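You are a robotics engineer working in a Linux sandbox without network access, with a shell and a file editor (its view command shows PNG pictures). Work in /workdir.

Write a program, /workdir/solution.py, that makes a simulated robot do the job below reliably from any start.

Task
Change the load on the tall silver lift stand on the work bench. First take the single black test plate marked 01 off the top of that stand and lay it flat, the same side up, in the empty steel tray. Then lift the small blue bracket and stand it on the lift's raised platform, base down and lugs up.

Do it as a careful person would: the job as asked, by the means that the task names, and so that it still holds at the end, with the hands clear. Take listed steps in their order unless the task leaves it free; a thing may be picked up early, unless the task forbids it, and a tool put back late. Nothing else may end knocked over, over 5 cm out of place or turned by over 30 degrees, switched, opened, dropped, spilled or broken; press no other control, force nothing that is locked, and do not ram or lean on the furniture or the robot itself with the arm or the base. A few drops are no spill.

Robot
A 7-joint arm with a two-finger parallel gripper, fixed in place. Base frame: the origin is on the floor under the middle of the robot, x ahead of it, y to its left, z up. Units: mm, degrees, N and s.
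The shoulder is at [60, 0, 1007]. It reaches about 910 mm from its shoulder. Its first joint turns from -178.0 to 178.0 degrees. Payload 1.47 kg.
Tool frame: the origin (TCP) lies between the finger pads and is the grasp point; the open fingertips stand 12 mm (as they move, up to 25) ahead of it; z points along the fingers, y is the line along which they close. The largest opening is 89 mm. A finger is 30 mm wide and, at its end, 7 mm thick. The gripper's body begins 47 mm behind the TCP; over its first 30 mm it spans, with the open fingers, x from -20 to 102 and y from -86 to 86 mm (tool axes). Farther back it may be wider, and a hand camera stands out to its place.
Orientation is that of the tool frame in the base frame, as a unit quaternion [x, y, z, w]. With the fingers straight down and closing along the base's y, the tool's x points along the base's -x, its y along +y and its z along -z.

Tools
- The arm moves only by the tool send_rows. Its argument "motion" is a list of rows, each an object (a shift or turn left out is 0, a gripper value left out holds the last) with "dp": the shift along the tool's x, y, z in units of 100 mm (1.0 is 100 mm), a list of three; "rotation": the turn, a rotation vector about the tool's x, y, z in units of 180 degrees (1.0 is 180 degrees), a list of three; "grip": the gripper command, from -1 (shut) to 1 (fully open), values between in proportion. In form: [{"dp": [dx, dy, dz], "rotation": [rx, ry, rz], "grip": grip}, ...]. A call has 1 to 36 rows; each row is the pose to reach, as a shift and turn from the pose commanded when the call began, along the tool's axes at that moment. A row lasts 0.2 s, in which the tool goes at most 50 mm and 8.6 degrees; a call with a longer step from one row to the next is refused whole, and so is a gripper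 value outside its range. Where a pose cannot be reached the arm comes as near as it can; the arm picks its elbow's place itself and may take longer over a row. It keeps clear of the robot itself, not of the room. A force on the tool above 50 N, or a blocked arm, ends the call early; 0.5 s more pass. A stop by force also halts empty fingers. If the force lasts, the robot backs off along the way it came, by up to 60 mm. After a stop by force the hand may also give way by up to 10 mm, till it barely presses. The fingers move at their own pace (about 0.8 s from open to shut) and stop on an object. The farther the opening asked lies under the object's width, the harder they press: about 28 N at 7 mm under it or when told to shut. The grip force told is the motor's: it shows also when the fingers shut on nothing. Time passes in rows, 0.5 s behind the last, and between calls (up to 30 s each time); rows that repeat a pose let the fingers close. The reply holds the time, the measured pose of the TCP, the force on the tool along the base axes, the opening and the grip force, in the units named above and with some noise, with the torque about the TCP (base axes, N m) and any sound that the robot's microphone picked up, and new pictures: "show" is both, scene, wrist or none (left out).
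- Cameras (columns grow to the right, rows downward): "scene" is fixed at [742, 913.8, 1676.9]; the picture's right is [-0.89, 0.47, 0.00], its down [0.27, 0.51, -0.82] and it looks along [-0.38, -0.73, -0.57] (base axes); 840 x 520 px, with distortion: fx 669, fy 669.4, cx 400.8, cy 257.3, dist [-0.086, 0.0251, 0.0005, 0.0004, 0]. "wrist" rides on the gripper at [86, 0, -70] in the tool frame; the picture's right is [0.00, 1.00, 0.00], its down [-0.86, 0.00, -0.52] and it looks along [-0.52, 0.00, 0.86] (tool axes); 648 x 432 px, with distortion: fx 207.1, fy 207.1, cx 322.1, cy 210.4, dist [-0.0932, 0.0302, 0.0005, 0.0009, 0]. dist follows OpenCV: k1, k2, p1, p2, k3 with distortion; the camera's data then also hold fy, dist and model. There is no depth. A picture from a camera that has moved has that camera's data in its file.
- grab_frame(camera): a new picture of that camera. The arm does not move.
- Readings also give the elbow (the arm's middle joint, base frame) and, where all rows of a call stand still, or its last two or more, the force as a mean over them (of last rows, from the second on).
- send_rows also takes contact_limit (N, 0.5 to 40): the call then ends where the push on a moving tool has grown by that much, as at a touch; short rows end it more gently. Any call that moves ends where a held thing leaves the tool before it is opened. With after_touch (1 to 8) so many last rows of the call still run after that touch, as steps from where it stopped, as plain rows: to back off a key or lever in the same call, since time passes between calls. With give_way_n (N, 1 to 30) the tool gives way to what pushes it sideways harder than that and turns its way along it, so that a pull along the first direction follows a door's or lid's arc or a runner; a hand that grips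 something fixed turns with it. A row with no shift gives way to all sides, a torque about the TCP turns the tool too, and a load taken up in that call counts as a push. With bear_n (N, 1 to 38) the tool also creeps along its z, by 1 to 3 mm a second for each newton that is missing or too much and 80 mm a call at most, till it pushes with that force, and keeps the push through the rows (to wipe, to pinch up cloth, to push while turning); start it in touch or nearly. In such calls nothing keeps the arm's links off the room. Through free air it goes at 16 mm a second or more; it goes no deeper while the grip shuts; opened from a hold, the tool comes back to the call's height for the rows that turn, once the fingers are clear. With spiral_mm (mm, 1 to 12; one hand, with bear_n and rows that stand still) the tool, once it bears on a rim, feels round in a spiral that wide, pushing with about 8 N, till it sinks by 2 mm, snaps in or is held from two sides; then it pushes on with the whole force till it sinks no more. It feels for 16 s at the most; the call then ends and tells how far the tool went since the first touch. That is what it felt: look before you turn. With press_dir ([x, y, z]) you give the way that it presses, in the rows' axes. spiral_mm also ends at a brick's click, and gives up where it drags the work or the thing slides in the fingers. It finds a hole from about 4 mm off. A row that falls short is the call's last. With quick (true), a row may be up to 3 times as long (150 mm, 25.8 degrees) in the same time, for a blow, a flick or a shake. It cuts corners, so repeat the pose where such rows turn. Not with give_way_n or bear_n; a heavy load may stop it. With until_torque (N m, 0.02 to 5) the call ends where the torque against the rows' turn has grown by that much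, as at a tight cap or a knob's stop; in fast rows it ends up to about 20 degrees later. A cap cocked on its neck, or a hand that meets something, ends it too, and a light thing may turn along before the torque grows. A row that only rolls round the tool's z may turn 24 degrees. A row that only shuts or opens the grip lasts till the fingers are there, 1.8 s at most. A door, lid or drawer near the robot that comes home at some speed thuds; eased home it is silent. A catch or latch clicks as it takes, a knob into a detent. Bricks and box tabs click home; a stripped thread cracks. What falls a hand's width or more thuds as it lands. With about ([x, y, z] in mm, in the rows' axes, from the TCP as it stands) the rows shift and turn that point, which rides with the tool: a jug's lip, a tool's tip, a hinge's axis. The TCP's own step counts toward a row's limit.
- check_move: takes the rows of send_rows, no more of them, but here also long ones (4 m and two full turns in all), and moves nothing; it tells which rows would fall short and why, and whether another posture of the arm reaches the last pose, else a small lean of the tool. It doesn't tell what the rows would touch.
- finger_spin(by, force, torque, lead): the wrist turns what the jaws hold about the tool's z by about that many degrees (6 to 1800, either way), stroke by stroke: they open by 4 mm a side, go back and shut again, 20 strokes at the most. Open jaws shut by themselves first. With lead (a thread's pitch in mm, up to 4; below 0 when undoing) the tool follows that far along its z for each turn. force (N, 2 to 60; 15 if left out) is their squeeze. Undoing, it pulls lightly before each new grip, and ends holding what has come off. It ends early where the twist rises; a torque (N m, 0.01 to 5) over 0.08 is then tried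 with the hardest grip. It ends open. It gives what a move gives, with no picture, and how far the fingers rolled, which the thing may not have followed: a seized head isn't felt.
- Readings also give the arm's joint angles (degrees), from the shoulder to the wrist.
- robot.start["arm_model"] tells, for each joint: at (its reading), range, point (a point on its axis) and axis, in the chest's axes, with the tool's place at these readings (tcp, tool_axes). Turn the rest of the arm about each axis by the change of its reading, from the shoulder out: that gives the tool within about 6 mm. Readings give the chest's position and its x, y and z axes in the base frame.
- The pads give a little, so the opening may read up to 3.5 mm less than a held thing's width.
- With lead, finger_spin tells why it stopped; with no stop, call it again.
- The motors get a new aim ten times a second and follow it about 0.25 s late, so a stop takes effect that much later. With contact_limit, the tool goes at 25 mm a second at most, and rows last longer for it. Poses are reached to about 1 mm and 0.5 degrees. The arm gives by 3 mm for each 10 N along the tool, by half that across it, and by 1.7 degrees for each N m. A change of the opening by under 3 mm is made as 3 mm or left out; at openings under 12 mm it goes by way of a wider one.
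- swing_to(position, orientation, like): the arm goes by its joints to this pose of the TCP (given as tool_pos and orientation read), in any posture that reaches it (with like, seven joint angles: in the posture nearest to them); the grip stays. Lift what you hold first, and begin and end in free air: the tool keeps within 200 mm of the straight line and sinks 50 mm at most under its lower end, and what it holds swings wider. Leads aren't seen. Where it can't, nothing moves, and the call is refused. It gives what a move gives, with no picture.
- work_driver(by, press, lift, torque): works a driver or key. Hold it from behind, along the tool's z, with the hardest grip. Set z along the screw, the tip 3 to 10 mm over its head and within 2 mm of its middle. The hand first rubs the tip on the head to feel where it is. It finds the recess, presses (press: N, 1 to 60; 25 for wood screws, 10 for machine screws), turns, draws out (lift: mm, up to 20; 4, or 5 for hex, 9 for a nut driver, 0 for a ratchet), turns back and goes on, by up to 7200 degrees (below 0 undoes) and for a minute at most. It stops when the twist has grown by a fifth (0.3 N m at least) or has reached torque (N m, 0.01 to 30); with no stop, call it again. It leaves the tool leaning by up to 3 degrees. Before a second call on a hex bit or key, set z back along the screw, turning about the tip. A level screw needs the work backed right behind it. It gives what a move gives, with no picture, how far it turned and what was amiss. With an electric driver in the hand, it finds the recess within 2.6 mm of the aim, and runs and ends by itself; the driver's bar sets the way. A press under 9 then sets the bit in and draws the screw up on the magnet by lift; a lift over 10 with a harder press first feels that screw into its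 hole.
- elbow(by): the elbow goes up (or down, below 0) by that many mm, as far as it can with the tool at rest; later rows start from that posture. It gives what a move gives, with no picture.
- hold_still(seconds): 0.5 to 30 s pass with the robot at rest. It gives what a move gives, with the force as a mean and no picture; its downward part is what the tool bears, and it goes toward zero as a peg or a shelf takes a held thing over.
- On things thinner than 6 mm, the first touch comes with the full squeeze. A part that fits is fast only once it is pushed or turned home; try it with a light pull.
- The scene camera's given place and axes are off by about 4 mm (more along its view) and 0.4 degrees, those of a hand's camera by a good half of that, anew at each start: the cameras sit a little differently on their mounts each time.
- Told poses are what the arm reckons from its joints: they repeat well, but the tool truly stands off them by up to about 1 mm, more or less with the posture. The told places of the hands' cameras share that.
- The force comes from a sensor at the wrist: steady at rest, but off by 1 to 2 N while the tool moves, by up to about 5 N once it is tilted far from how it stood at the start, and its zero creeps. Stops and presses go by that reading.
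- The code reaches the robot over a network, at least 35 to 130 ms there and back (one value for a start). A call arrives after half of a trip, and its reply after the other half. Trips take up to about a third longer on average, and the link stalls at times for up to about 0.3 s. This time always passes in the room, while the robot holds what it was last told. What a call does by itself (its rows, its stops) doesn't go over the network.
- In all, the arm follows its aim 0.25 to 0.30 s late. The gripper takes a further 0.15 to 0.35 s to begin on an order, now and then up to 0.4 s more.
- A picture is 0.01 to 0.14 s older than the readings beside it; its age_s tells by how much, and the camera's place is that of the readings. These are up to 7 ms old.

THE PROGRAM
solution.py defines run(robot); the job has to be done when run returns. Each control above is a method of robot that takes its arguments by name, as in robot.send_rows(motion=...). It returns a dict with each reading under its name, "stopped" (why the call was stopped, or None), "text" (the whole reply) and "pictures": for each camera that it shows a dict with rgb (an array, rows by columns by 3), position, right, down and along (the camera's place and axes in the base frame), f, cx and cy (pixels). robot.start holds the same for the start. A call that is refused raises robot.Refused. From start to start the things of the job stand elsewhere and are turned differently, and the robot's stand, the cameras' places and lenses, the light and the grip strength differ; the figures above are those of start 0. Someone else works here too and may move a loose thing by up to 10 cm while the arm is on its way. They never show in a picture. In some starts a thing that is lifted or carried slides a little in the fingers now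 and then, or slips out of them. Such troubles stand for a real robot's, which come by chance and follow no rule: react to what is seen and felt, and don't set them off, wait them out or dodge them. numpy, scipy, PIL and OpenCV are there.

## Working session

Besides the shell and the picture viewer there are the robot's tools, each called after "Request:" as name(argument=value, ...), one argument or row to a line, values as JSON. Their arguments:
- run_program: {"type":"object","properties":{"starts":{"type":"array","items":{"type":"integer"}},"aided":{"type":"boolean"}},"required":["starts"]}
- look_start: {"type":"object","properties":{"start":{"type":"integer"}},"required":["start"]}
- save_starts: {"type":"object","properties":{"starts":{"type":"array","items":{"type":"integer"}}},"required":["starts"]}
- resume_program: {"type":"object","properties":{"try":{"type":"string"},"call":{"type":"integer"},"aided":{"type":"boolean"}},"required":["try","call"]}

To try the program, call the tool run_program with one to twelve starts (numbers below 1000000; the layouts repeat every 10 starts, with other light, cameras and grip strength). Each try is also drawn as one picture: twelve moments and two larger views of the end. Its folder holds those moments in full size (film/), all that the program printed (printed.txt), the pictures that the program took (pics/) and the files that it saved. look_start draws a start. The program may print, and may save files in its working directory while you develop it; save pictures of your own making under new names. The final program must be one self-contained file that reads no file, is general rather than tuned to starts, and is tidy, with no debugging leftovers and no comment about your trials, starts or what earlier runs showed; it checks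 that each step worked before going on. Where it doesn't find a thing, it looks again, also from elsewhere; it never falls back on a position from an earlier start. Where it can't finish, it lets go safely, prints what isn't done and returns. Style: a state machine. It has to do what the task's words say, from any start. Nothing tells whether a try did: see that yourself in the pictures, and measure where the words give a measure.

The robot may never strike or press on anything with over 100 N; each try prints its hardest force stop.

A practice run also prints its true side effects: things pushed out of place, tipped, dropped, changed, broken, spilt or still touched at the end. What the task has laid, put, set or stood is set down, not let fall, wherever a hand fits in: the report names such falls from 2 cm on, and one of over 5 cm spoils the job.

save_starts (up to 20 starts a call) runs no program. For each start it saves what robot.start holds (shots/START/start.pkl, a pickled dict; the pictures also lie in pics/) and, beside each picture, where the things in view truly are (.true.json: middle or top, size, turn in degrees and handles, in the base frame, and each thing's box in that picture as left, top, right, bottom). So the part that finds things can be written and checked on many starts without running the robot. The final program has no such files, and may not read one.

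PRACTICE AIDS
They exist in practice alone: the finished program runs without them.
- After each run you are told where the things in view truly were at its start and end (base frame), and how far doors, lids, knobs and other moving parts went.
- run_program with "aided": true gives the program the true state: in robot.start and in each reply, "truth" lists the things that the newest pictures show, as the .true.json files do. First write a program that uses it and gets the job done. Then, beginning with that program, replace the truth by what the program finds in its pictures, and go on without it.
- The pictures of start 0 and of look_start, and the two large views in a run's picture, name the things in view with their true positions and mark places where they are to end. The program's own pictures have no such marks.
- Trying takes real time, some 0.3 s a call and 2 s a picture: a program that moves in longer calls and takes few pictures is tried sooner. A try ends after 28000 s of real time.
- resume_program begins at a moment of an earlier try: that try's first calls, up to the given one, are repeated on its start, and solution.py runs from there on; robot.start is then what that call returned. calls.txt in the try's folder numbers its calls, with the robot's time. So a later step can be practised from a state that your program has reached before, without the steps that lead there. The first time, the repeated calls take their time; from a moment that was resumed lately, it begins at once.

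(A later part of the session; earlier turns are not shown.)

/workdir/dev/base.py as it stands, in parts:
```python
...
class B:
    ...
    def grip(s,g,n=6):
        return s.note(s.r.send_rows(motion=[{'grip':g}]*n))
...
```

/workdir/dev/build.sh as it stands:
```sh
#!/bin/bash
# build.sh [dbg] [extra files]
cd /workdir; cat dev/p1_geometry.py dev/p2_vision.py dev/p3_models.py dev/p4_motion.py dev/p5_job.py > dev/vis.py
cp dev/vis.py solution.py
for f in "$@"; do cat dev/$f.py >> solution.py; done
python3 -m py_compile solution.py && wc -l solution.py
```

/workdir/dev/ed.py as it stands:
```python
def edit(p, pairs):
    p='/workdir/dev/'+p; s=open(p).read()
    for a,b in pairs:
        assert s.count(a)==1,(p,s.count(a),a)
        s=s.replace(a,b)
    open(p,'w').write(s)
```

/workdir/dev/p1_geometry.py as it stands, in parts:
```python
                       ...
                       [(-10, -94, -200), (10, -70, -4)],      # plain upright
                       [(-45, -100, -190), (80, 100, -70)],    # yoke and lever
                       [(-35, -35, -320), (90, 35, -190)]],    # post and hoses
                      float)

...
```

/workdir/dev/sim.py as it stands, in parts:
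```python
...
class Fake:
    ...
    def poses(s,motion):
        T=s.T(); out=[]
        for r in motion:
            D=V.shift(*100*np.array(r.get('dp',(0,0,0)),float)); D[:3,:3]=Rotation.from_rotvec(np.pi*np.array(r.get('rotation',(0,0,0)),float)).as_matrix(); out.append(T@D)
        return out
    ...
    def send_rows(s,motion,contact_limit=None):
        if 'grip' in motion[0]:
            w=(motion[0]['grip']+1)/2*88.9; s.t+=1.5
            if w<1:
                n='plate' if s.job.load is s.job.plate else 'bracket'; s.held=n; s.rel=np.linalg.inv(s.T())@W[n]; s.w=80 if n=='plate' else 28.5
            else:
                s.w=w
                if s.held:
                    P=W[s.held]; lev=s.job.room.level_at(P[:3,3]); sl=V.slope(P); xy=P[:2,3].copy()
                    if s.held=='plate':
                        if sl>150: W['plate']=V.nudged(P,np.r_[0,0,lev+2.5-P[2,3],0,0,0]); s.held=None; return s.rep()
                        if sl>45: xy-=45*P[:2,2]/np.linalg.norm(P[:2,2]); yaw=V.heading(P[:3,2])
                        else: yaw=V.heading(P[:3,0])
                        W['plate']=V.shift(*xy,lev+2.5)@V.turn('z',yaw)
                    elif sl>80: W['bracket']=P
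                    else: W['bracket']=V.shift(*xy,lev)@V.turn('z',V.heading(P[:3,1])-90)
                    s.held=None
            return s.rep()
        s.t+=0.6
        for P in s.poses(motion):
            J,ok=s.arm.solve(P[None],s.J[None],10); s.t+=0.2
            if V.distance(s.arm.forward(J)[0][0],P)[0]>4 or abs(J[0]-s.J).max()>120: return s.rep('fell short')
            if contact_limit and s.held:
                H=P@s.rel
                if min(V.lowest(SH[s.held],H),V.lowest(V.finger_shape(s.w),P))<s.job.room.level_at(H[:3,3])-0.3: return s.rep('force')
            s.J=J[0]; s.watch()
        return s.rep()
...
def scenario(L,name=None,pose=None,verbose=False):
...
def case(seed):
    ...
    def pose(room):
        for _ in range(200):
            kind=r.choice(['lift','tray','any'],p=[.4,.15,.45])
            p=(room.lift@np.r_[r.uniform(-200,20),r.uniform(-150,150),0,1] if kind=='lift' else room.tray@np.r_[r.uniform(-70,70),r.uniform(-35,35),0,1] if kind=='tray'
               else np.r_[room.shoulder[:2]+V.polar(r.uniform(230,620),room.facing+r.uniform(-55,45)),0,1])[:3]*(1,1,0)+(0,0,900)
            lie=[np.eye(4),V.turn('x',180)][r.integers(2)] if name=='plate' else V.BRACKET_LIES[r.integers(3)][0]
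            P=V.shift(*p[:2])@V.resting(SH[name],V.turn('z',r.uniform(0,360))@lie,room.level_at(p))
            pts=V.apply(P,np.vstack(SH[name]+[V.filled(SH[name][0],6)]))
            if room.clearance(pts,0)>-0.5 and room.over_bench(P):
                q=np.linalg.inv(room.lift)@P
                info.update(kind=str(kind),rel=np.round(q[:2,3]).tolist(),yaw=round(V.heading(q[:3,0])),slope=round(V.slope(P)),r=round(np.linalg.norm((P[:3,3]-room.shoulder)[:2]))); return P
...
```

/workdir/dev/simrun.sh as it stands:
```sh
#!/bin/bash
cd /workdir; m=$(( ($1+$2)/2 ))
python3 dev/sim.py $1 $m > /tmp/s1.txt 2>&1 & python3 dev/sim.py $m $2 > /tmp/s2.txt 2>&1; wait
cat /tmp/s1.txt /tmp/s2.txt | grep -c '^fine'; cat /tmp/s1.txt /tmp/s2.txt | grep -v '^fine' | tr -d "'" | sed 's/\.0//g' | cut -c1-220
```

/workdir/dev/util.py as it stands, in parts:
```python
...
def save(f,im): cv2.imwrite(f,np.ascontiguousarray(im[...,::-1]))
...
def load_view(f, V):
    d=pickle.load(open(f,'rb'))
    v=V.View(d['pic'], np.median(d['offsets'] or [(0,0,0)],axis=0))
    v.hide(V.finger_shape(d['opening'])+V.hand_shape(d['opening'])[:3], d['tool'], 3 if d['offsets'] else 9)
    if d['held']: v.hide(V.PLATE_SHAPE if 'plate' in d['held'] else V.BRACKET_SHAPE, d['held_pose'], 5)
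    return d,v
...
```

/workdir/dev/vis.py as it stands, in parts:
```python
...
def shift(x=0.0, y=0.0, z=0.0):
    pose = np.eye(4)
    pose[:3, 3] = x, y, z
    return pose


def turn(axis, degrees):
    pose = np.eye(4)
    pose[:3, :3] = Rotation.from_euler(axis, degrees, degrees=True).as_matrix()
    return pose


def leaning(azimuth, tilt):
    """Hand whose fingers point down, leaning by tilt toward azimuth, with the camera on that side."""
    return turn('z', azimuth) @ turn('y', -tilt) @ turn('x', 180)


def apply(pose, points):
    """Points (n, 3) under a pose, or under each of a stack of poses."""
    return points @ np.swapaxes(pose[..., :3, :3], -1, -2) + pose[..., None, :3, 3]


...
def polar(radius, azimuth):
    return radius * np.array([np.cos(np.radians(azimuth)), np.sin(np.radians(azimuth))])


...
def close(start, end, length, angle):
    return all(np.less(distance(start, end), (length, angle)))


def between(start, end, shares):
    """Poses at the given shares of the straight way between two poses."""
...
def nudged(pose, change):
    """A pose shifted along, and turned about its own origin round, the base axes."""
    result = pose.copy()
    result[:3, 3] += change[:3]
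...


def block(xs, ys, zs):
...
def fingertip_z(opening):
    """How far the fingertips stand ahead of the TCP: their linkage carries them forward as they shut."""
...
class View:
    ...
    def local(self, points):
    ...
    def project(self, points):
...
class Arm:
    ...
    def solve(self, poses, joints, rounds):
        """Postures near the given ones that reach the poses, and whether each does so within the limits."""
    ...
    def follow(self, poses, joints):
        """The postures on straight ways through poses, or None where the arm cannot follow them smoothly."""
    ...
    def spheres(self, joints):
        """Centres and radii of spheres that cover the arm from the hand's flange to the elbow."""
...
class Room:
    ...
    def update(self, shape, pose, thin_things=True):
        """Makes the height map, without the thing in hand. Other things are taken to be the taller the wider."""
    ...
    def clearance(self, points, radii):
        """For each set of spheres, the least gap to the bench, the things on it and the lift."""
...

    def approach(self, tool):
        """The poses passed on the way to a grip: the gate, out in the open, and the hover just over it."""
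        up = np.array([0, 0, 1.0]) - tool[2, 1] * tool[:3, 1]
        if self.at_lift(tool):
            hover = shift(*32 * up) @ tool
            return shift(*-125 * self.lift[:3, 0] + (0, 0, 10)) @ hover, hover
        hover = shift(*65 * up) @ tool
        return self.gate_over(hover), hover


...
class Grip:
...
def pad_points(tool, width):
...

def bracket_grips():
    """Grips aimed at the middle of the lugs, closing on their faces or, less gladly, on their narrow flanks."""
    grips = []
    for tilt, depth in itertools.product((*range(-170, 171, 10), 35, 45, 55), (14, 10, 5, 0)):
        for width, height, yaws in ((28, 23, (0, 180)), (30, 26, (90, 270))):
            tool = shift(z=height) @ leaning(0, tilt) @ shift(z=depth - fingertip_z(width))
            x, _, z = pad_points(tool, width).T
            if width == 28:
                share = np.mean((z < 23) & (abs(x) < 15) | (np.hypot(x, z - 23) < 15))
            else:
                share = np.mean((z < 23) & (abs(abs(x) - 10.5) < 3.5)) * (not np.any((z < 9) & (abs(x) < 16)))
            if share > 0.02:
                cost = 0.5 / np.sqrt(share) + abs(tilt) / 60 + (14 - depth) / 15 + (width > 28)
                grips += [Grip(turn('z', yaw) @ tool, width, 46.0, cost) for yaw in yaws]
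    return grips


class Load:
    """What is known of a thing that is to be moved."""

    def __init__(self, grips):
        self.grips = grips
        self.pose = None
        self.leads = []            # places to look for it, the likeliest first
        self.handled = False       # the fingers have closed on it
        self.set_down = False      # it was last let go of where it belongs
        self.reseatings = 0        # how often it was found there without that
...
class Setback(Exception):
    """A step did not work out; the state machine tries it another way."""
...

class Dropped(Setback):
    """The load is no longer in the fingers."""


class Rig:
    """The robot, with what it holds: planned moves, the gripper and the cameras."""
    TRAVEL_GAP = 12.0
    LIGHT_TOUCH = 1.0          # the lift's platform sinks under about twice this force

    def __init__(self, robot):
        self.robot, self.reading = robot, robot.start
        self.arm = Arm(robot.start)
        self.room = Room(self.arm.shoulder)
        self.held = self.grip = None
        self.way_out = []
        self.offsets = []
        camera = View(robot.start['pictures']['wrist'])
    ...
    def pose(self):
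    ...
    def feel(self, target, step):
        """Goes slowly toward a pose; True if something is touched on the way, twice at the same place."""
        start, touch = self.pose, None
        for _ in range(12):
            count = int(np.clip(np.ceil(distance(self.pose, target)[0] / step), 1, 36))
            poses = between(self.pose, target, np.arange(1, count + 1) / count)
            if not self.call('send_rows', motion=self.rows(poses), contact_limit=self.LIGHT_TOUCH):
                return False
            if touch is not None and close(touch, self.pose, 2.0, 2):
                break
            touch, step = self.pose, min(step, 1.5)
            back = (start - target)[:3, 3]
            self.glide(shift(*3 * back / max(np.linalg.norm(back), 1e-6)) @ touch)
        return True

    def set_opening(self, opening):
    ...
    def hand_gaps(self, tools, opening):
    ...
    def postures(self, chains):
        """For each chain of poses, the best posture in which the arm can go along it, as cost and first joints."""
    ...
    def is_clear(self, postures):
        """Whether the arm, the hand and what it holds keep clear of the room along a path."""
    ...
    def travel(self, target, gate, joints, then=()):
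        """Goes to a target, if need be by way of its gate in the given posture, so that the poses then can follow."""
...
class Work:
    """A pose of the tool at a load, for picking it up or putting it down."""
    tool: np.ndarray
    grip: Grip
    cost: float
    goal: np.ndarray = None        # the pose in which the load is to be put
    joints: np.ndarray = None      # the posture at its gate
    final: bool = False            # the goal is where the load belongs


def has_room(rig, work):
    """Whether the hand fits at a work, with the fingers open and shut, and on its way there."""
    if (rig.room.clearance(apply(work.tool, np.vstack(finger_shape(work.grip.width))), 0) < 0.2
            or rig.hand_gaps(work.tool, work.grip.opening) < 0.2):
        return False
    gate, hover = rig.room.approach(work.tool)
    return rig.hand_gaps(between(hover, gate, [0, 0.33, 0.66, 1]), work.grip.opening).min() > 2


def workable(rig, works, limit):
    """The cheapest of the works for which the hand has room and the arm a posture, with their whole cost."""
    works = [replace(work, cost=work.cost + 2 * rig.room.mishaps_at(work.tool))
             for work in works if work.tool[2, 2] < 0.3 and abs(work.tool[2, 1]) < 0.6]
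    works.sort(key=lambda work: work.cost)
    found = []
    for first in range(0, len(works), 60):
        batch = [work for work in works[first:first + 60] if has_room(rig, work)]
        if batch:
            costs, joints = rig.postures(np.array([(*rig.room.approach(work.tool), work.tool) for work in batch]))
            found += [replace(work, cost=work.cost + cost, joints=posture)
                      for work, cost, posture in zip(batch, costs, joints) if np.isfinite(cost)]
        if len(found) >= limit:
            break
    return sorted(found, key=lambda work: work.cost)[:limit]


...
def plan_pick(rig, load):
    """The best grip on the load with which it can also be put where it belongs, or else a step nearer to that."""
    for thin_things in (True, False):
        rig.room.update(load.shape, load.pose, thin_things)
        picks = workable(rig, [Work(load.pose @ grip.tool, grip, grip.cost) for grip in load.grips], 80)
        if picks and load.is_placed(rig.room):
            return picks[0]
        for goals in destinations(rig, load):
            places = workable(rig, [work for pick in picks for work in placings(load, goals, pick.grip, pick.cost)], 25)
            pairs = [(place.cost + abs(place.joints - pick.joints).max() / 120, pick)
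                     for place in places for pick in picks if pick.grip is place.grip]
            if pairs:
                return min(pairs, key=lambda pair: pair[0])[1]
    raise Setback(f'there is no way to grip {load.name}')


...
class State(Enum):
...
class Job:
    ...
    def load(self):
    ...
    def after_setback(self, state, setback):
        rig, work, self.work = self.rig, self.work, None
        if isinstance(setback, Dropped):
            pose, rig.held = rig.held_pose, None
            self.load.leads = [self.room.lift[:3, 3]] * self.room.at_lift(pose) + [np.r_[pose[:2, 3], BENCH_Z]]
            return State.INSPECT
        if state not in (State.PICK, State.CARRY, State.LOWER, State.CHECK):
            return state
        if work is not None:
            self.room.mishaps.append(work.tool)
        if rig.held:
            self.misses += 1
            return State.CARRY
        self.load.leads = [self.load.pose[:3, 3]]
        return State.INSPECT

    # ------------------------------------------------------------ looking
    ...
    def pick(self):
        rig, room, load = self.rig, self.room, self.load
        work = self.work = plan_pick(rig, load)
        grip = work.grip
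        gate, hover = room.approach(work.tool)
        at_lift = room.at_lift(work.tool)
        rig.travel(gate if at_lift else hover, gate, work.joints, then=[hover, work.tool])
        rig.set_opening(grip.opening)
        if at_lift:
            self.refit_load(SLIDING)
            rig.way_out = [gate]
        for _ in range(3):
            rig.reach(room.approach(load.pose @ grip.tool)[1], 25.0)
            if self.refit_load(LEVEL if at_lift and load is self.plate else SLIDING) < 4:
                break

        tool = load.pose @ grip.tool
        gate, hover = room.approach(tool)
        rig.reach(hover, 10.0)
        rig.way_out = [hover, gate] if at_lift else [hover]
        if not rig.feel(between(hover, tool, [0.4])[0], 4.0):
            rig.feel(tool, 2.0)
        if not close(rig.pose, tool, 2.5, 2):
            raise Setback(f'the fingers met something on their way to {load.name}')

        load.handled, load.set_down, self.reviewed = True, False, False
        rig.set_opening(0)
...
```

```bash
cd /workdir/dev && cp p3_models.py old/p3_b.py && python3 - <<'EOF'
from ed import edit
edit('p3_models.py', [
('''    def approach(self, tool):
        """The poses passed on the way to a grip: the gate, out in the open, and the hover just over it."""
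''', '''    def approach(self, tool, back=0.0):
        """The poses passed on the way to a grip: the gate, out in the open, and the hover over it or that far back."""
'''),
("""        hover = shift(*65 * up) @ tool
""", """        hover = shift(*65 * up - back * np.cross(up, tool[:3, 1])) @ tool
"""),
('''def bracket_grips():
    """Grips aimed at the middle of the lugs, closing on their faces or, less gladly, on their narrow flanks."""
    grips = []
    for tilt, depth in itertools.product((*range(-170, 171, 10), 35, 45, 55), (14, 10, 5, 0)):
        for width, height, yaws in ((28, 23, (0, 180)), (30, 26, (90, 270))):
            tool = shift(z=height) @ leaning(0, tilt) @ shift(z=depth - fingertip_z(width))
            x, _, z = pad_points(tool, width).T
            if width == 28:
                share = np.mean((z < 23) & (abs(x) < 15) | (np.hypot(x, z - 23) < 15))
            else:
                share = np.mean((z < 23) & (abs(abs(x) - 10.5) < 3.5)) * (not np.any((z < 9) & (abs(x) < 16)))
            if share > 0.02:
                cost = 0.5 / np.sqrt(share) + abs(tilt) / 60 + (14 - depth) / 15 + (width > 28)
                grips += [Grip(turn('z', yaw) @ tool, width, 46.0, cost) for yaw in yaws]
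    return grips
''', '''def bracket_grips():
    """Grips that close on the faces of the lugs or, less gladly, on other parts of the bracket."""
    def faces(x, y, z):
        return (z < 23) & (abs(x) < 15) | (np.hypot(x, z - 23) < 15)

    def flanks(x, y, z):
        return (z < 23) & (abs(abs(y) - 10.5) < 3.5) & (not np.any((z < 9) & (abs(y) < 16)))

    def ends(x, y, z):
        return (abs(z - 3.5) < 3.5) & (abs(y) < 14)

    def crowns(x, y, z):
        return (abs(x) < 4) & (abs(abs(y) - 10.5) < 3.5)

    kinds = [(faces, shift(z=23), 28, 0), (flanks, shift(z=26) @ turn('z', 90), 30, 1),
             (ends, shift(z=3.5) @ turn('z', 90), 70, 3), (crowns, shift(z=19) @ turn('x', 90), 38, 3)]
    grips = []
    for (touching, aim, width, cost), tilt, depth in itertools.product(
            kinds, (*range(-170, 181, 10), 35, 45, 55), (14, 10, 5, 0)):
        tool = aim @ leaning(0, tilt) @ shift(z=depth - fingertip_z(width))
        share = touching(*pad_points(tool, width).T).mean()
        if share > 0.02:
            cost += 0.5 / np.sqrt(share) + abs(tilt) / 60 + (14 - depth) / 15
            grips += [Grip(turn('z', yaw) @ tool, width, width + 16, cost) for yaw in (0, 180)]
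    return grips
'''),
])
edit('p4_motion.py', [
("""    LIGHT_TOUCH = 1.0          # the lift's platform sinks under about twice this force
""", """    TOUCH, LIGHT_TOUCH = 2.5, 1.0      # the lift's platform sinks under about 2 N
"""),
("""        start, touch = self.pose, None
""", """        start, touch = self.pose, None
        limit = self.LIGHT_TOUCH if self.room.at_lift(target) else self.TOUCH
"""),
("contact_limit=self.LIGHT_TOUCH):", "contact_limit=limit):"),
("""    goal: np.ndarray = None        # the pose in which the load is to be put
""", """    goal: np.ndarray = None        # the pose in which the load is to be put
    back: float = 0.0              # the hand comes in on a slant, from this far back
"""),
("""    gate, hover = rig.room.approach(work.tool)
    return rig.hand_gaps(between(hover, gate, [0, 0.33, 0.66, 1]), work.grip.opening).min() > 2
""", """    gate, hover = rig.room.approach(work.tool, work.back)
    way = np.vstack([between(work.tool, hover, [0.3, 0.6]), between(hover, gate, [0, 0.33, 0.66, 1])])
    return np.all(rig.hand_gaps(way, work.grip.opening) > (0, 0, 2, 2, 2, 2))
"""),
("""            costs, joints = rig.postures(np.array([(*rig.room.approach(work.tool), work.tool) for work in batch]))
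""", """            costs, joints = rig.postures(np.array([(*rig.room.approach(work.tool, work.back), work.tool)
                                                   for work in batch]))
"""),
("""    for thin_things in (True, False):
        rig.room.update(load.shape, load.pose, thin_things)
        picks = workable(rig, [Work(load.pose @ grip.tool, grip, grip.cost) for grip in load.grips], 80)
""", """    for thin_things, back in itertools.product((True, False), (0, 100)):
        rig.room.update(load.shape, load.pose, thin_things)
        picks = workable(rig, [Work(load.pose @ grip.tool, grip, grip.cost, back=back) for grip in load.grips], 80)
"""),
("    raise Setback(f'there is no way to grip {load.name}')", "    raise Blocked(f'there is no way to grip {load.name}')"),
('''class Dropped(Setback):
''', '''class Blocked(Setback):
    """No grip on the load can be planned."""


class Dropped(Setback):
'''),
])
edit('p5_job.py', [
("""        gate, hover = room.approach(work.tool)
        at_lift = room.at_lift(work.tool)
        rig.travel(gate if at_lift else hover, gate, work.joints, then=[hover, work.tool])
        rig.set_opening(grip.opening)
""", """        gate, hover = room.approach(work.tool, work.back)
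        at_lift = room.at_lift(work.tool)
        rig.travel(gate if at_lift else hover, gate, work.joints, then=[hover, work.tool])
        rig.set_opening(grip.opening)
"""),
("room.approach(load.pose @ grip.tool)[1], 25.0)", "room.approach(load.pose @ grip.tool, work.back)[1], 25.0)"),
("""        tool = load.pose @ grip.tool
        gate, hover = room.approach(tool)
""", """        tool = load.pose @ grip.tool
        gate, hover = room.approach(tool, work.back)
"""),
("""        self.load.leads = [self.load.pose[:3, 3]]
        return State.INSPECT
""", """        self.load.leads = [self.load.pose[:3, 3]]
        return State.SEARCH if isinstance(setback, Blocked) else State.INSPECT
"""),
])
EOF
sed -i 's/r.uniform(-200,20),r.uniform(-150,150)/r.uniform(-200,60),r.uniform(-180,180)/' sim.py; ./build.sh dbg; python3 - <<'EOF'
import sys; sys.path.insert(0,'/workdir/dev')
import vis as V, collections
print(collections.Counter(g.width for g in V.bracket_grips()))
EOF
cd /workdir; timeout 560 dev/simrun.sh 0 130
```

```text
1626 solution.py
Counter({28: 312, 70: 312, 38: 312, 30: 112})
110
BAD 3 8 bracket tray [-319, 235] 174 131 465 True 3 133 10.2 5 0 (1.1, hand, PICK, [215, 447, 942]) [CARRY: the arm cannot get there]
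BAD 17 7 bracket lift [-59, -50] -150 131 586 False 1 10 2.3 2 0 (42.3, hand, INSPECT, [507, 313, 999]) [GAVE UP, PICK: there is no way to grip the blue bracket]
BAD 20 9 plate lift [10, 113] 72 180 650 False 1 12 3 3 0 (29.3, hand, INSPECT, [408, 426, 1003]) [GAVE UP, PICK: there is no way to grip the test plate]
BAD 39 9 bracket tray [-163, 162] 162 90 483 False 7 142 10.5 0 0 (0.2, hand, PICK, [330, 402, 935]) [GAVE UP, PICK: the fingers did not close on the blue bracket]
BAD 43 5 bracket lift [-200, 115] 164 90 497 False 7 147 14.8 0 0 (5.6, hand, PICK, [335, 420, 928]) [GAVE UP, PICK: the fingers did not close on the blue bracket]
BAD 46 5 plate lift [-36, 99] -138 0 658 False 1 9 2.7 0 0 (29, hand, INSPECT, [375, 532, 970]) [GAVE UP, PICK: there is no way to grip the test plate]
BAD 51 4 bracket lift [-131, -96] 56 131 577 True 2 101 10 10 0 (1.7, hand, PICK, [549, 285, 928]) [CARRY: the arm cannot get there]
BAD 58 5 plate lift [-54, 159] 115 180 648 True 3 94 9 5 0 (-6.3, hand, CHECK, [330, 381, 920]) [PICK: the arm cannot get there]
BAD 59 8 bracket lift [-200, 174] 109 131 558 True 2 97 9.4 6 0 (1.7, hand, PICK, [363, 474, 928]) [CARRY: the arm cannot get there]
BAD 61 4 bracket any [-220, 141] 109 90 482 False 7 122 8.5 0 0 (5.7, hand, PICK, [304, 405, 928]) [GAVE UP, PICK: the fingers did not close on the blue bracket]
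BAD 67 8 bracket lift [-70, -79] 168 90 683 False 7 139 10.7 0 0 (3.9, hand, PICK, [581, 414, 929]) [GAVE UP, PICK: the fingers did not close on the blue bracket]
BAD 68 5 plate any [-412, 12] 17 180 281 True 3 117 9.3 0 0 (-6.3, hand, CHECK, [330, 381, 920]) []
BAD 69 0 bracket tray [-306, 26] 125 90 437 False 7 139 8.8 0 0 (3.6, hand, PICK, [375, 326, 931]) [GAVE UP, PICK: the fingers did not close on the blue bracket]
BAD 73 8 bracket lift [-140, 186] 32 90 619 False 7 221 19.7 42 0 (9.2, hand, PICK, [368, 538, 922]) [GAVE UP, PICK: the fingers did not close on the blue bracket]
BAD 79 0 bracket lift [36, -166] 164 131 805 False 1 7 2.6 0 0 (11.9, arm, INSPECT, [747, 322, 973]) [GAVE UP, PICK: there is no way to grip the blue bracket]
BAD 80 9 plate lift [-34, 99] 9 0 606 False 1 10 3.3 2 0 (30.1, hand, INSPECT, [419, 399, 991]) [GAVE UP, PICK: there is no way to grip the test plate]
BAD 95 5 bracket any [-400, -74] 101 90 313 True 2 97 8.5 5 0 (1.5, hand, LOWER, [420, 242, 928]) [CARRY: the arm cannot get there]
BAD 103 5 bracket tray [-264, 111] 119 131 433 True 2 94 9.1 5 0 (1.7, hand, PICK, [331, 352, 931]) [CARRY: the arm cannot get there]
BAD 111 5 bracket lift [-68, 57] -131 0 623 True 1 53 3.8 3 0 (-38.1, arm, PICK, [474, 454, 930]) []
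BAD 119 4 bracket any [-293, -338] 45 131 549 True 2 95 8.5 5 0 (1.7, hand, PICK, [610, 1, 928]) [CARRY: the arm cannot get there]
```

```bash
cd /workdir/dev && sed -i "s/s.w=80 if n=='plate' else 28.5/s.w=s.job.work.grip.width/" sim.py && cat > t_lift.py <<'EOF'
import sys; sys.path.insert(0,'/workdir/dev')
from util import *; import vis as V
B = np.array(eval(sys.argv[1]), float) if len(sys.argv) > 1 else V.LIFT_BOXES
T = []
for n in (43, 44, 45, 47):
    d, v = load_view(f'/workdir/runs/017_start30/v_{n:03d}.pkl', V)
    L = V.shift(597, 514, 1213) @ V.turn('z', 45)
    im = cv2.resize((255*(d['pic']['rgb']/255.)**.7).astype(np.uint8), None, fx=1.4, fy=1.4, interpolation=cv2.INTER_CUBIC)
    for k, (lo, hi) in enumerate(B):
        c = V.block(*zip(lo, hi)); col = [(255,0,0),(0,0,255),(255,0,255),(0,255,255),(255,255,255)][k % 5]
        for a in range(8):
            for b in (1, 2, 4):
                if not a & b:
                    P = V.apply(L, np.linspace(c[a], c[a|b], 30)); P = P[v.local(P)[:, 2] > 20]
                    if len(P) > 1: cv2.polylines(im, [np.int32((v.project(P)+.5)*1.4*4)], False, col, 1, cv2.LINE_AA, 2)
    T.append(im)
save('/tmp/a.png', np.vstack([np.hstack(T[:2]), np.hstack(T[2:])]))
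EOF
python3 t_lift.py "[[(-14,-98,-192),(14,98,-165)], [(-42,-42,-168),(42,42,-150)], [(-20,-20,-313),(20,20,-190)], [(-46,-152,-313),(6,-66,-272)], [(-22,-22,-150),(22,65,-70)]]"; cd ..; python3 dev/sim.py one 95; python3 dev/sim.py one 111
```

```text
INSPECT [ 344.  158. 1024.] [ 35. -30.  -5. 136.  -2.  75. -54.] swings 0
PICK [358. 159. 993.] [ 31. -19.   0. 131.  -4.  78. -25.] swings 0
CARRY: the arm cannot get there [ 466.  376. 1284.] [ 63. -21. -15. 130.  15. -10. -19.]
CARRY: the arm cannot get there [ 466.  376. 1284.] [ 63. -21. -15. 130.  15. -10. -19.]
CARRY: the arm cannot get there [ 466.  376. 1284.] [ 63. -21. -15. 130.  15. -10. -19.]
CARRY [420. 242. 959.] [ 51.  -7. -12. 127. -13.  60. -88.] swings 5
LOWER [420. 242. 929.] [ 42.  -5.  -3. 130. -13.  55. -88.] swings 5
INSPECT [ 459.  233. 1024.] [ 20.  -3.  10. 111.   1.  72.  -0.] swings 5
PICK [413. 248. 995.] [ 51.  -6.   1. 124. -36.  72. -67.] swings 5
CARRY [ 550.  466. 1283.] [42.  7.  1. 84.  6. 34. -7.] swings 5
LOWER [ 550.  466. 1251.] [43.  6.  1. 91.  7. 29. -8.] swings 5
CHECK [ 465.  375. 1293.] [ 42. -17.  -1. 109.   7.  34.  -9.] swings 5
REVIEW [ 465.  375. 1293.] [ 42. -17.  -1. 109.   7.  34.  -9.] swings 5
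{'ok': True, 'picks': 2, 't': 97, 'cpu': 8.2, 'swings': 5, 'off': 0, 'worst': (1.6, 'hand', 'LOWER', [420.0, 242.0, 928.0]), 'log': ['CARRY: the arm cannot get there']} {'kind': 'any', 'rel': [-400.0, -74.0], 'yaw': 101, 'slope': 90, 'r': 313}
INSPECT [385. 485. 967.] [ 79.  22.  -3. 106. -70.  73. 124.] swings 3
PICK [474. 454. 995.] [145. -75. -90. 115. -46.  29. -36.] swings 3
CARRY [ 552.  469. 1276.] [ 89.   8. -49.  90.  21.  26. -18.] swings 3
LOWER [ 552.  469. 1244.] [ 56.   5. -13.  96.  12.  19. -13.] swings 3
CHECK [ 467.  377. 1286.] [ 47. -19.  -4. 115.   7.  25.  -9.] swings 3
REVIEW [ 467.  377. 1286.] [ 47. -19.  -4. 115.   7.  25.  -9.] swings 3
{'ok': True, 'picks': 1, 't': 53, 'cpu': 3.9, 'swings': 3, 'off': 0, 'worst': (-38.1, 'arm', 'PICK', [474.0, 454.0, 930.0]), 'log': []} {'kind': 'lift', 'rel': [-68.0, 57.0], 'yaw': -131, 'slope': 0, 'r': 623}
```

View /tmp/a.png

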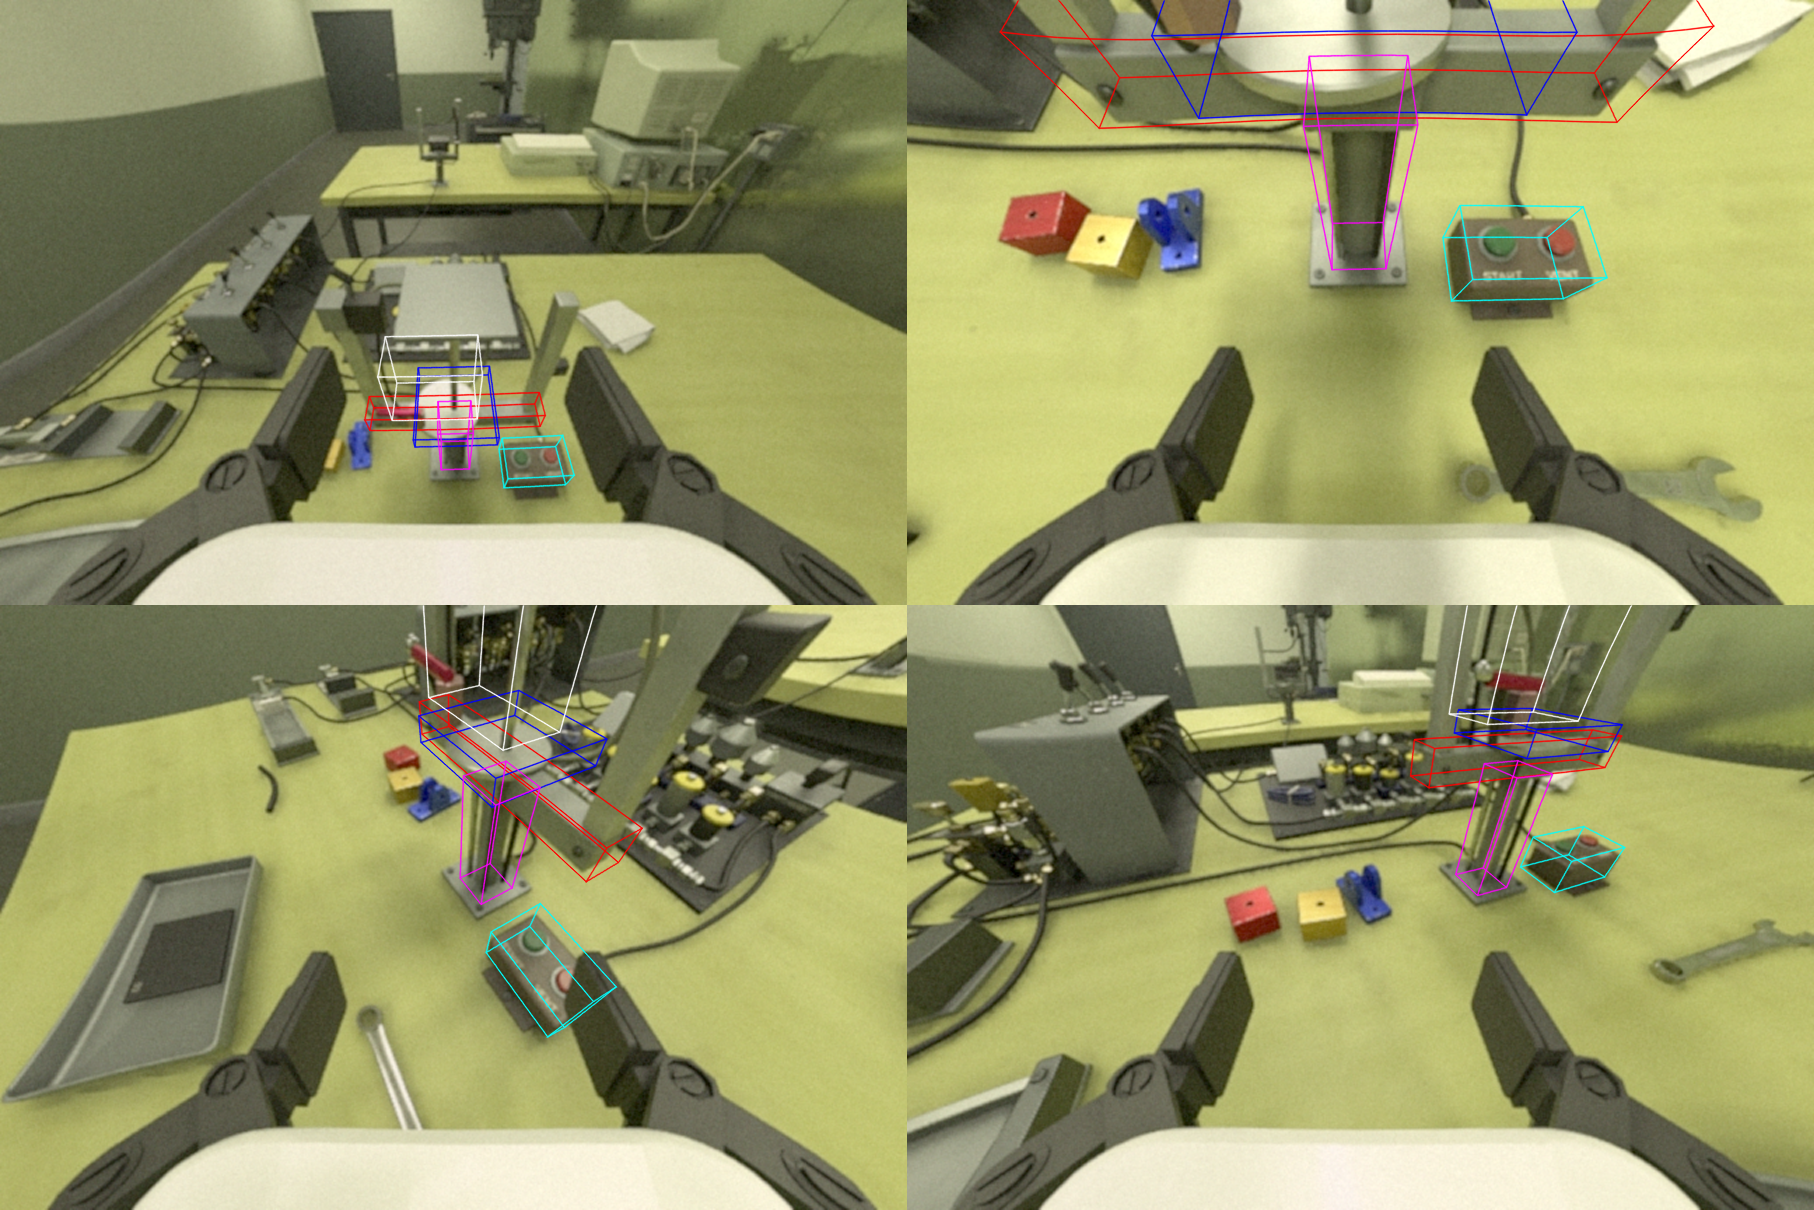

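```bash
cd /workdir/dev && python3 - <<'EOF'
from ed import edit
edit('p1_geometry.py', [
("""                       [(-45, -100, -190), (80, 100, -70)],    # yoke and lever
                       [(-35, -35, -320), (90, 35, -190)]],    # post and hoses
""", """                       [(-40, -40, -170), (40, 72, -70)],      # flange and lever
                       [(-17, -100, -194), (80, 100, -70)],    # crossbar, and the hoses behind it
                       [(-23, -23, -320), (90, 23, -190)],     # post
                       [(-34, -34, -320), (34, 34, -306)],     # foot
                       [(-48, -154, -320), (8, -64, -270)]],   # box with the air buttons
""")])
EOF
./build.sh dbg; cd /workdir; timeout 570 dev/simrun.sh 0 130
```

```text
1629 solution.py
116
BAD 3 8 bracket tray [-319, 235] 174 131 465 True 3 133 12 5 0 (1.1, hand, PICK, [215, 447, 942]) [CARRY: the arm cannot get there]
BAD 14 1 plate lift [-17, 130] -176 180 624 True 2 89 7.7 5 0 (0.5, hand, LOWER, [214, 302, 919]) [CARRY: there is no clear way there]
BAD 17 7 bracket lift [-59, -50] -150 131 586 False 1 10 2.5 2 0 (40.3, hand, INSPECT, [507, 313, 999]) [GAVE UP, PICK: there is no way to grip the blue bracket]
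BAD 20 9 plate lift [10, 113] 72 180 650 False 1 12 3.8 3 0 (30.5, hand, INSPECT, [427, 424, 970]) [GAVE UP, PICK: there is no way to grip the test plate]
BAD 51 4 bracket lift [-131, -96] 56 131 577 True 2 101 11.6 10 0 (1.7, hand, PICK, [549, 285, 928]) [CARRY: the arm cannot get there]
BAD 56 4 plate lift [55, 81] 149 180 747 False 1 23 4.1 11 0 (18.1, arm, INSPECT, [510, 404, 1003]) [GAVE UP, PICK: there is no way to grip the test plate]
BAD 59 8 bracket lift [-200, 174] 109 131 558 True 2 95 10.7 5 0 (1.7, hand, PICK, [363, 474, 928]) [CARRY: the arm cannot get there]
BAD 61 4 bracket any [-220, 141] 109 90 482 True 3 132 12.4 5 0 (1.6, hand, LOWER, [447, 207, 928]) [CARRY: the arm cannot get there]
BAD 68 5 plate any [-412, 12] 17 180 281 True 3 117 10.5 0 0 (-6.3, hand, CHECK, [330, 381, 920]) []
BAD 69 0 bracket tray [-306, 26] 125 90 437 True 2 81 6 0 0 (2.1, load, LOWER, [587, 503, 1242]) [CARRY: a move fell short: fell short]
BAD 79 0 bracket lift [36, -166] 164 131 805 False 1 7 3.1 0 0 (11.9, arm, INSPECT, [747, 322, 973]) [GAVE UP, PICK: there is no way to grip the blue bracket]
BAD 95 5 bracket any [-400, -74] 101 90 313 True 2 97 9.5 5 0 (1.6, hand, LOWER, [420, 242, 928]) [CARRY: the arm cannot get there]
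BAD 103 5 bracket tray [-264, 111] 119 131 433 True 2 94 10.8 5 0 (1.7, hand, PICK, [331, 352, 931]) [CARRY: the arm cannot get there]
BAD 119 4 bracket any [-293, -338] 45 131 549 True 2 95 10.4 5 0 (1.7, hand, PICK, [610, 1, 928]) [CARRY: the arm cannot get there]
```

```bash
cd /workdir && cat > /tmp/t95.py <<'EOF'
import sys; sys.path.insert(0,'/workdir/dev')
import sim; from sim import *
sp = V.Rig.straight_path
def new(s, poses, then=()):
    r = sp(s, poses, then)
    if r is None and s.held and len(poses) == 1 and len(then) and V.close(s.pose, poses[0], 5, 5):
        path = s.arm.follow([s.pose, *poses], s.joints); print('at gate', path is None, path is not None and s.is_clear(path))
        J = s.joints
        for a, b in zip([poses[-1], *then], then):
            for p in V.between(a, b, np.linspace(0, 1, 7)):
                J2, ok = s.arm.solve(p[None], J[None], 5); J = J2[0]; print(J.round(), ok, s.room.clearance(*s.arm.spheres(J2)).round())
        sys.exit()
    return r
V.Rig.straight_path = new
L,name,pose,info=case(int(sys.argv[1])); scenario(L,name,pose,True)
EOF
python3 /tmp/t95.py 95; python3 /tmp/t95.py 119
```

```text
INSPECT [ 344.  158. 1024.] [ 35. -30.  -5. 136.  -2.  75. -54.] swings 0
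PICK [358. 159. 993.] [ 31. -19.   0. 131.  -4.  78. -25.] swings 0
at gate False True
[ 63. -21. -15. 130.  15. -10. -19.] [ True] [188.]
[ 68. -17. -20. 127.  14. -11. -20.] [ True] [188.]
[ 75. -13. -26. 123.  14. -12. -19.] [ True] [188.]
[ 86. -10. -37. 119.  13. -12. -19.] [ True] [197.]
[105.  -7. -57. 115.  11. -12. -16.] [ True] [137.]
[138.  -6. -90. 111.   8. -12. -14.] [ True] [118.]
[ 171.   -7. -123.  107.    9.  -11.  -15.] [False] [100.]
[ 171.   -7. -123.  107.   10.  -11.  -16.] [False] [100.]
[ 171.   -8. -123.  107.   10.  -12.  -16.] [False] [97.]
[ 171.   -8. -122.  108.   11.  -13.  -17.] [False] [94.]
[ 171.   -8. -122.  109.   12.  -14.  -18.] [False] [91.]
[ 171.   -9. -121.  109.   13.  -15.  -20.] [False] [89.]
[ 170.   -9. -121.  110.   14.  -15.  -21.] [False] [86.]
[ 170.  -10. -120.  110.   15.  -16.  -23.] [ True] [84.]
INSPECT [ 631.   34. 1041.] [ 4. 19. -1. 80.  0. 81. -0.] swings 0
PICK [610.   1. 993.] [ -23.   26.    5.   88.   45.   89. -121.] swings 0
at gate False True
[  61.  -21.  -24.  128.  -45.  -10. -145.] [ True] [192.]
[  63.  -17.  -26.  124.  -45.  -11. -145.] [ True] [200.]
[  67.  -13.  -30.  121.  -45.  -12. -144.] [ True] [201.]
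[  76.   -9.  -39.  117.  -44.  -12. -143.] [ True] [200.]
[  96.   -6.  -59.  113.  -43.  -12. -145.] [ True] [140.]
[ 133.   -5.  -93.  111.  -29.  -12. -158.] [ True] [121.]
[ 168.   -7. -125.  108.  -17.  -12. -170.] [ True] [103.]
[ 168.   -7. -125.  108.  -18.  -12. -168.] [ True] [103.]
[ 170.   -7. -128.  108.  -18.  -13. -168.] [False] [100.]
[ 173.   -6. -130.  109.  -17.  -13. -169.] [False] [97.]
[ 174.   -7. -132.  110.  -16.  -14. -170.] [False] [94.]
[ 176.   -7. -133.  110.  -14.  -15. -172.] [False] [92.]
[ 178.   -7. -135.  111.  -13.  -16. -173.] [False] [90.]
[ 179.   -7. -136.  112.  -12.  -17. -174.] [False] [88.]
```

```bash
cd /workdir && cat > dev/x_tray.py <<'EOF'


# a wrong belief about the tray, standing in for a tray that was moved
_survey = Job.survey
def _new_survey(self):
    r = _survey(self)
    rng = np.random.default_rng(int(self.rig.robot.start['pictures']['wrist']['rgb'].astype(int).sum()) + 1)
    change = np.r_[polar(rng.uniform(20, 100), rng.uniform(0, 360)), 0, 0, 0, rng.uniform(-25, 25)]
    self.room.tray = nudged(self.room.tray, change); print('FORCED tray error', change)
    return r
Job.survey = _new_survey
EOF
dev/build.sh dbg x_tray
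```

```text
1640 solution.py
```

Request:
run_program(
  starts=[40,42,46,47,48,49],
  aided=true,
)

```text
start 40: the program ran to its end; ended at 127 s after 77 calls; force stops 0; side effects: none; picture: runs/018_start40/film.png
truly, at the start (base frame, mm): black test plate middle [597.0, 514.0, 1216.0], turned -43.0 degrees; parts tray top [333.0, 363.0, 903.0], turned -64.0 degrees; small blue bracket middle [533.0, 88.0, 919.0], turned 169.0 degrees; lift platen top top [597.0, 514.0, 1213.0], turned -45.0 degrees
truly, at the end (base frame, mm): black test plate middle [334.0, 363.0, 906.0], turned 26.0 degrees; parts tray top [333.0, 363.0, 903.0], turned -64.0 degrees; small blue bracket middle [598.0, 515.0, 1232.0], turned -135.0 degrees; lift platen top top [597.0, 514.0, 1213.0], turned -45.0 degrees; lift platen middle [597.0, 514.0, 1181.0], slid to 99.5 (shut 0.0, open 100.0)
truly, parts that move: lift platen slides from 0 (shut) to 100 (open) mm: 100 at the start, 99.5 to 100 on the way, 99.5 at the end; air vent button slides from 0 (shut) to 3 (open) mm: -0 at the start, -0 to -0 on the way, -0 at the end; air start button slides from 0 (shut) to 3 (open) mm: -0 at the start, -0 to -0 on the way, -0 at the end; lift lever turns from -25 (shut) to 25 (open) degrees: 25 at the start, 25 to 25 on the way, 25 at the end

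start 42: the program ran to its end; ended at 124 s after 76 calls; force stops 0; side effects: none; picture: runs/018_start42/film.png
truly, at the start (base frame, mm): black test plate middle [526.0, 443.0, 1216.0], turned -43.0 degrees; parts tray top [327.0, 314.0, 903.0], turned 141.0 degrees; small blue bracket middle [407.0, 91.0, 919.0], turned 141.0 degrees; lift platen top top [526.0, 443.0, 1213.0], turned -45.0 degrees
truly, at the end (base frame, mm): black test plate middle [326.0, 314.0, 906.0], turned -39.0 degrees; parts tray top [327.0, 314.0, 903.0], turned 141.0 degrees; small blue bracket middle [526.0, 443.0, 1232.0], turned -135.0 degrees; lift platen top top [526.0, 443.0, 1213.0], turned -45.0 degrees; lift platen middle [526.0, 443.0, 1181.0], slid to 99.8 (shut 0.0, open 100.0)
truly, parts that move: lift platen slides from 0 (shut) to 100 (open) mm: 100 at the start, 99.8 to 100 on the way, 99.8 at the end; air start button slides from 0 (shut) to 3 (open) mm: -0 at the start, -0 to -0 on the way, -0 at the end; air vent button slides from 0 (shut) to 3 (open) mm: -0 at the start, -0 to -0 on the way, -0 at the end; lift lever turns from -25 (shut) to 25 (open) degrees: 25 at the start, 25 to 25 on the way, 25 at the end

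start 46: the program ran to its end; ended at 130 s after 85 calls; force stops 0; side effects: none; picture: runs/018_start46/film.png
truly, at the start (base frame, mm): black test plate middle [526.0, 443.0, 1216.0], turned -43.0 degrees; parts tray top [175.0, 377.0, 903.0], turned 137.0 degrees; small blue bracket middle [245.0, 234.0, 919.0], turned -140.0 degrees; lift platen top top [526.0, 443.0, 1213.0], turned -45.0 degrees
truly, at the end (base frame, mm): black test plate middle [175.0, 374.0, 906.0], turned 46.0 degrees; parts tray top [175.0, 377.0, 903.0], turned 137.0 degrees; small blue bracket middle [527.0, 443.0, 1232.0], turned 45.0 degrees; lift platen top top [526.0, 443.0, 1213.0], turned -45.0 degrees; lift platen middle [526.0, 443.0, 1181.0], slid to 99.8 (shut 0.0, open 100.0)
truly, parts that move: lift platen slides from 0 (shut) to 100 (open) mm: 100 at the start, 99.8 to 100 on the way, 99.8 at the end; air start button slides from 0 (shut) to 3 (open) mm: -0 at the start, -0 to -0 on the way, -0 at the end; air vent button slides from 0 (shut) to 3 (open) mm: -0 at the start, -0 to -0 on the way, -0 at the end; lift lever turns from -25 (shut) to 25 (open) degrees: 25 at the start, 25 to 25 on the way, 25 at the end; pusher slides from 0 (shut) to 112 (open) mm: 0 at the start, 0 to 0 on the way, 0 at the end

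start 47: the program ran to its end; ended at 185 s after 117 calls; force stops 0; side effects: none; picture: runs/018_start47/film.png
truly, at the start (base frame, mm): black test plate middle [491.0, 478.0, 1216.0], turned -43.0 degrees; parts tray top [290.0, 266.0, 903.0], turned 53.0 degrees; small blue bracket middle [472.0, -52.0, 919.0], turned -61.0 degrees; lift platen top top [491.0, 478.0, 1213.0], turned -45.0 degrees; lift platen middle [491.0, 478.0, 1181.0], slid to 100.0 (shut 0.0, open 100.0); steel parts tray middle [290.0, 266.0, 911.0], turned 53.0 degrees
truly, at the end (base frame, mm): black test plate middle [289.0, 265.0, 906.0], turned 54.0 degrees; parts tray top [290.0, 266.0, 903.0], turned 53.0 degrees; small blue bracket middle [491.0, 480.0, 1232.0], turned 45.0 degrees; lift platen top top [491.0, 478.0, 1213.0], turned -45.0 degrees; lift platen middle [491.0, 478.0, 1181.0], slid to 99.9 (shut 0.0, open 100.0)
truly, parts that move: lift platen slides from 0 (shut) to 100 (open) mm: 100 at the start, 99.9 to 100 on the way, 99.9 at the end; air start button slides from 0 (shut) to 3 (open) mm: -0 at the start, -0 to -0 on the way, -0 at the end; air vent button slides from 0 (shut) to 3 (open) mm: -0 at the start, -0 to -0 on the way, -0 at the end; lift lever turns from -25 (shut) to 25 (open) degrees: 25 at the start, 25 to 25 on the way, 25 at the end

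start 48: the program ran to its end; ended at 124 s after 81 calls; force stops 0; side effects: none; picture: runs/018_start48/film.png
truly, at the start (base frame, mm): black test plate middle [597.0, 514.0, 1216.0], turned -43.0 degrees; parts tray top [204.0, 421.0, 903.0], turned 170.0 degrees; small blue bracket middle [321.0, 270.0, 919.0], turned -34.0 degrees; lift platen top top [597.0, 514.0, 1213.0], turned -45.0 degrees; lift platen middle [597.0, 514.0, 1181.0], slid to 100.0 (shut 0.0, open 100.0)
truly, at the end (base frame, mm): black test plate middle [203.0, 423.0, 906.0], turned -100.0 degrees; parts tray top [204.0, 421.0, 903.0], turned 170.0 degrees; small blue bracket middle [594.0, 513.0, 1232.0], turned 45.0 degrees; lift platen top top [597.0, 514.0, 1213.0], turned -45.0 degrees; lift platen middle [597.0, 514.0, 1181.0], slid to 99.6 (shut 0.0, open 100.0)
truly, parts that move: lift platen slides from 0 (shut) to 100 (open) mm: 100 at the start, 99.6 to 100 on the way, 99.6 at the end; air start button slides from 0 (shut) to 3 (open) mm: -0 at the start, -0 to -0 on the way, -0 at the end; air vent button slides from 0 (shut) to 3 (open) mm: -0 at the start, -0 to -0 on the way, -0 at the end; lift lever turns from -25 (shut) to 25 (open) degrees: 25 at the start, 25 to 25 on the way, 25 at the end; pusher slides from 0 (shut) to 112 (open) mm: 0 at the start, 0 to 0 on the way, 0 at the end

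start 49: the program ran to its end; ended at 146 s after 88 calls; force stops 0; side effects: none; picture: runs/018_start49/film.png
truly, at the start (base frame, mm): black test plate middle [561.0, 408.0, 1216.0], turned -43.0 degrees; parts tray top [312.0, 359.0, 903.0], turned -125.0 degrees; small blue bracket middle [354.0, 35.0, 919.0], turned -57.0 degrees; lift platen top top [561.0, 408.0, 1213.0], turned -45.0 degrees; lift platen middle [561.0, 408.0, 1181.0], slid to 100.0 (shut 0.0, open 100.0)
truly, at the end (base frame, mm): black test plate middle [311.0, 359.0, 906.0], turned -35.0 degrees; parts tray top [313.0, 360.0, 903.0], turned -125.0 degrees; small blue bracket middle [562.0, 408.0, 1232.0], turned 45.0 degrees; lift platen top top [561.0, 408.0, 1213.0], turned -45.0 degrees; lift platen middle [561.0, 408.0, 1180.0], slid to 99.2 (shut 0.0, open 100.0)
truly, parts that move: lift platen slides from 0 (shut) to 100 (open) mm: 100 at the start, 99.2 to 100 on the way, 99.2 at the end; air start button slides from 0 (shut) to 3 (open) mm: -0 at the start, -0 to -0 on the way, -0 at the end; air vent button slides from 0 (shut) to 3 (open) mm: -0 at the start, -0 to -0 on the way, -0 at the end; lift lever turns from -25 (shut) to 25 (open) degrees: 25 at the start, 25 to 25 on the way, 25 at the end; pusher slides from 0 (shut) to 112 (open) mm: 0 at the start, 0 to 0 on the way, 0 at the end
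```

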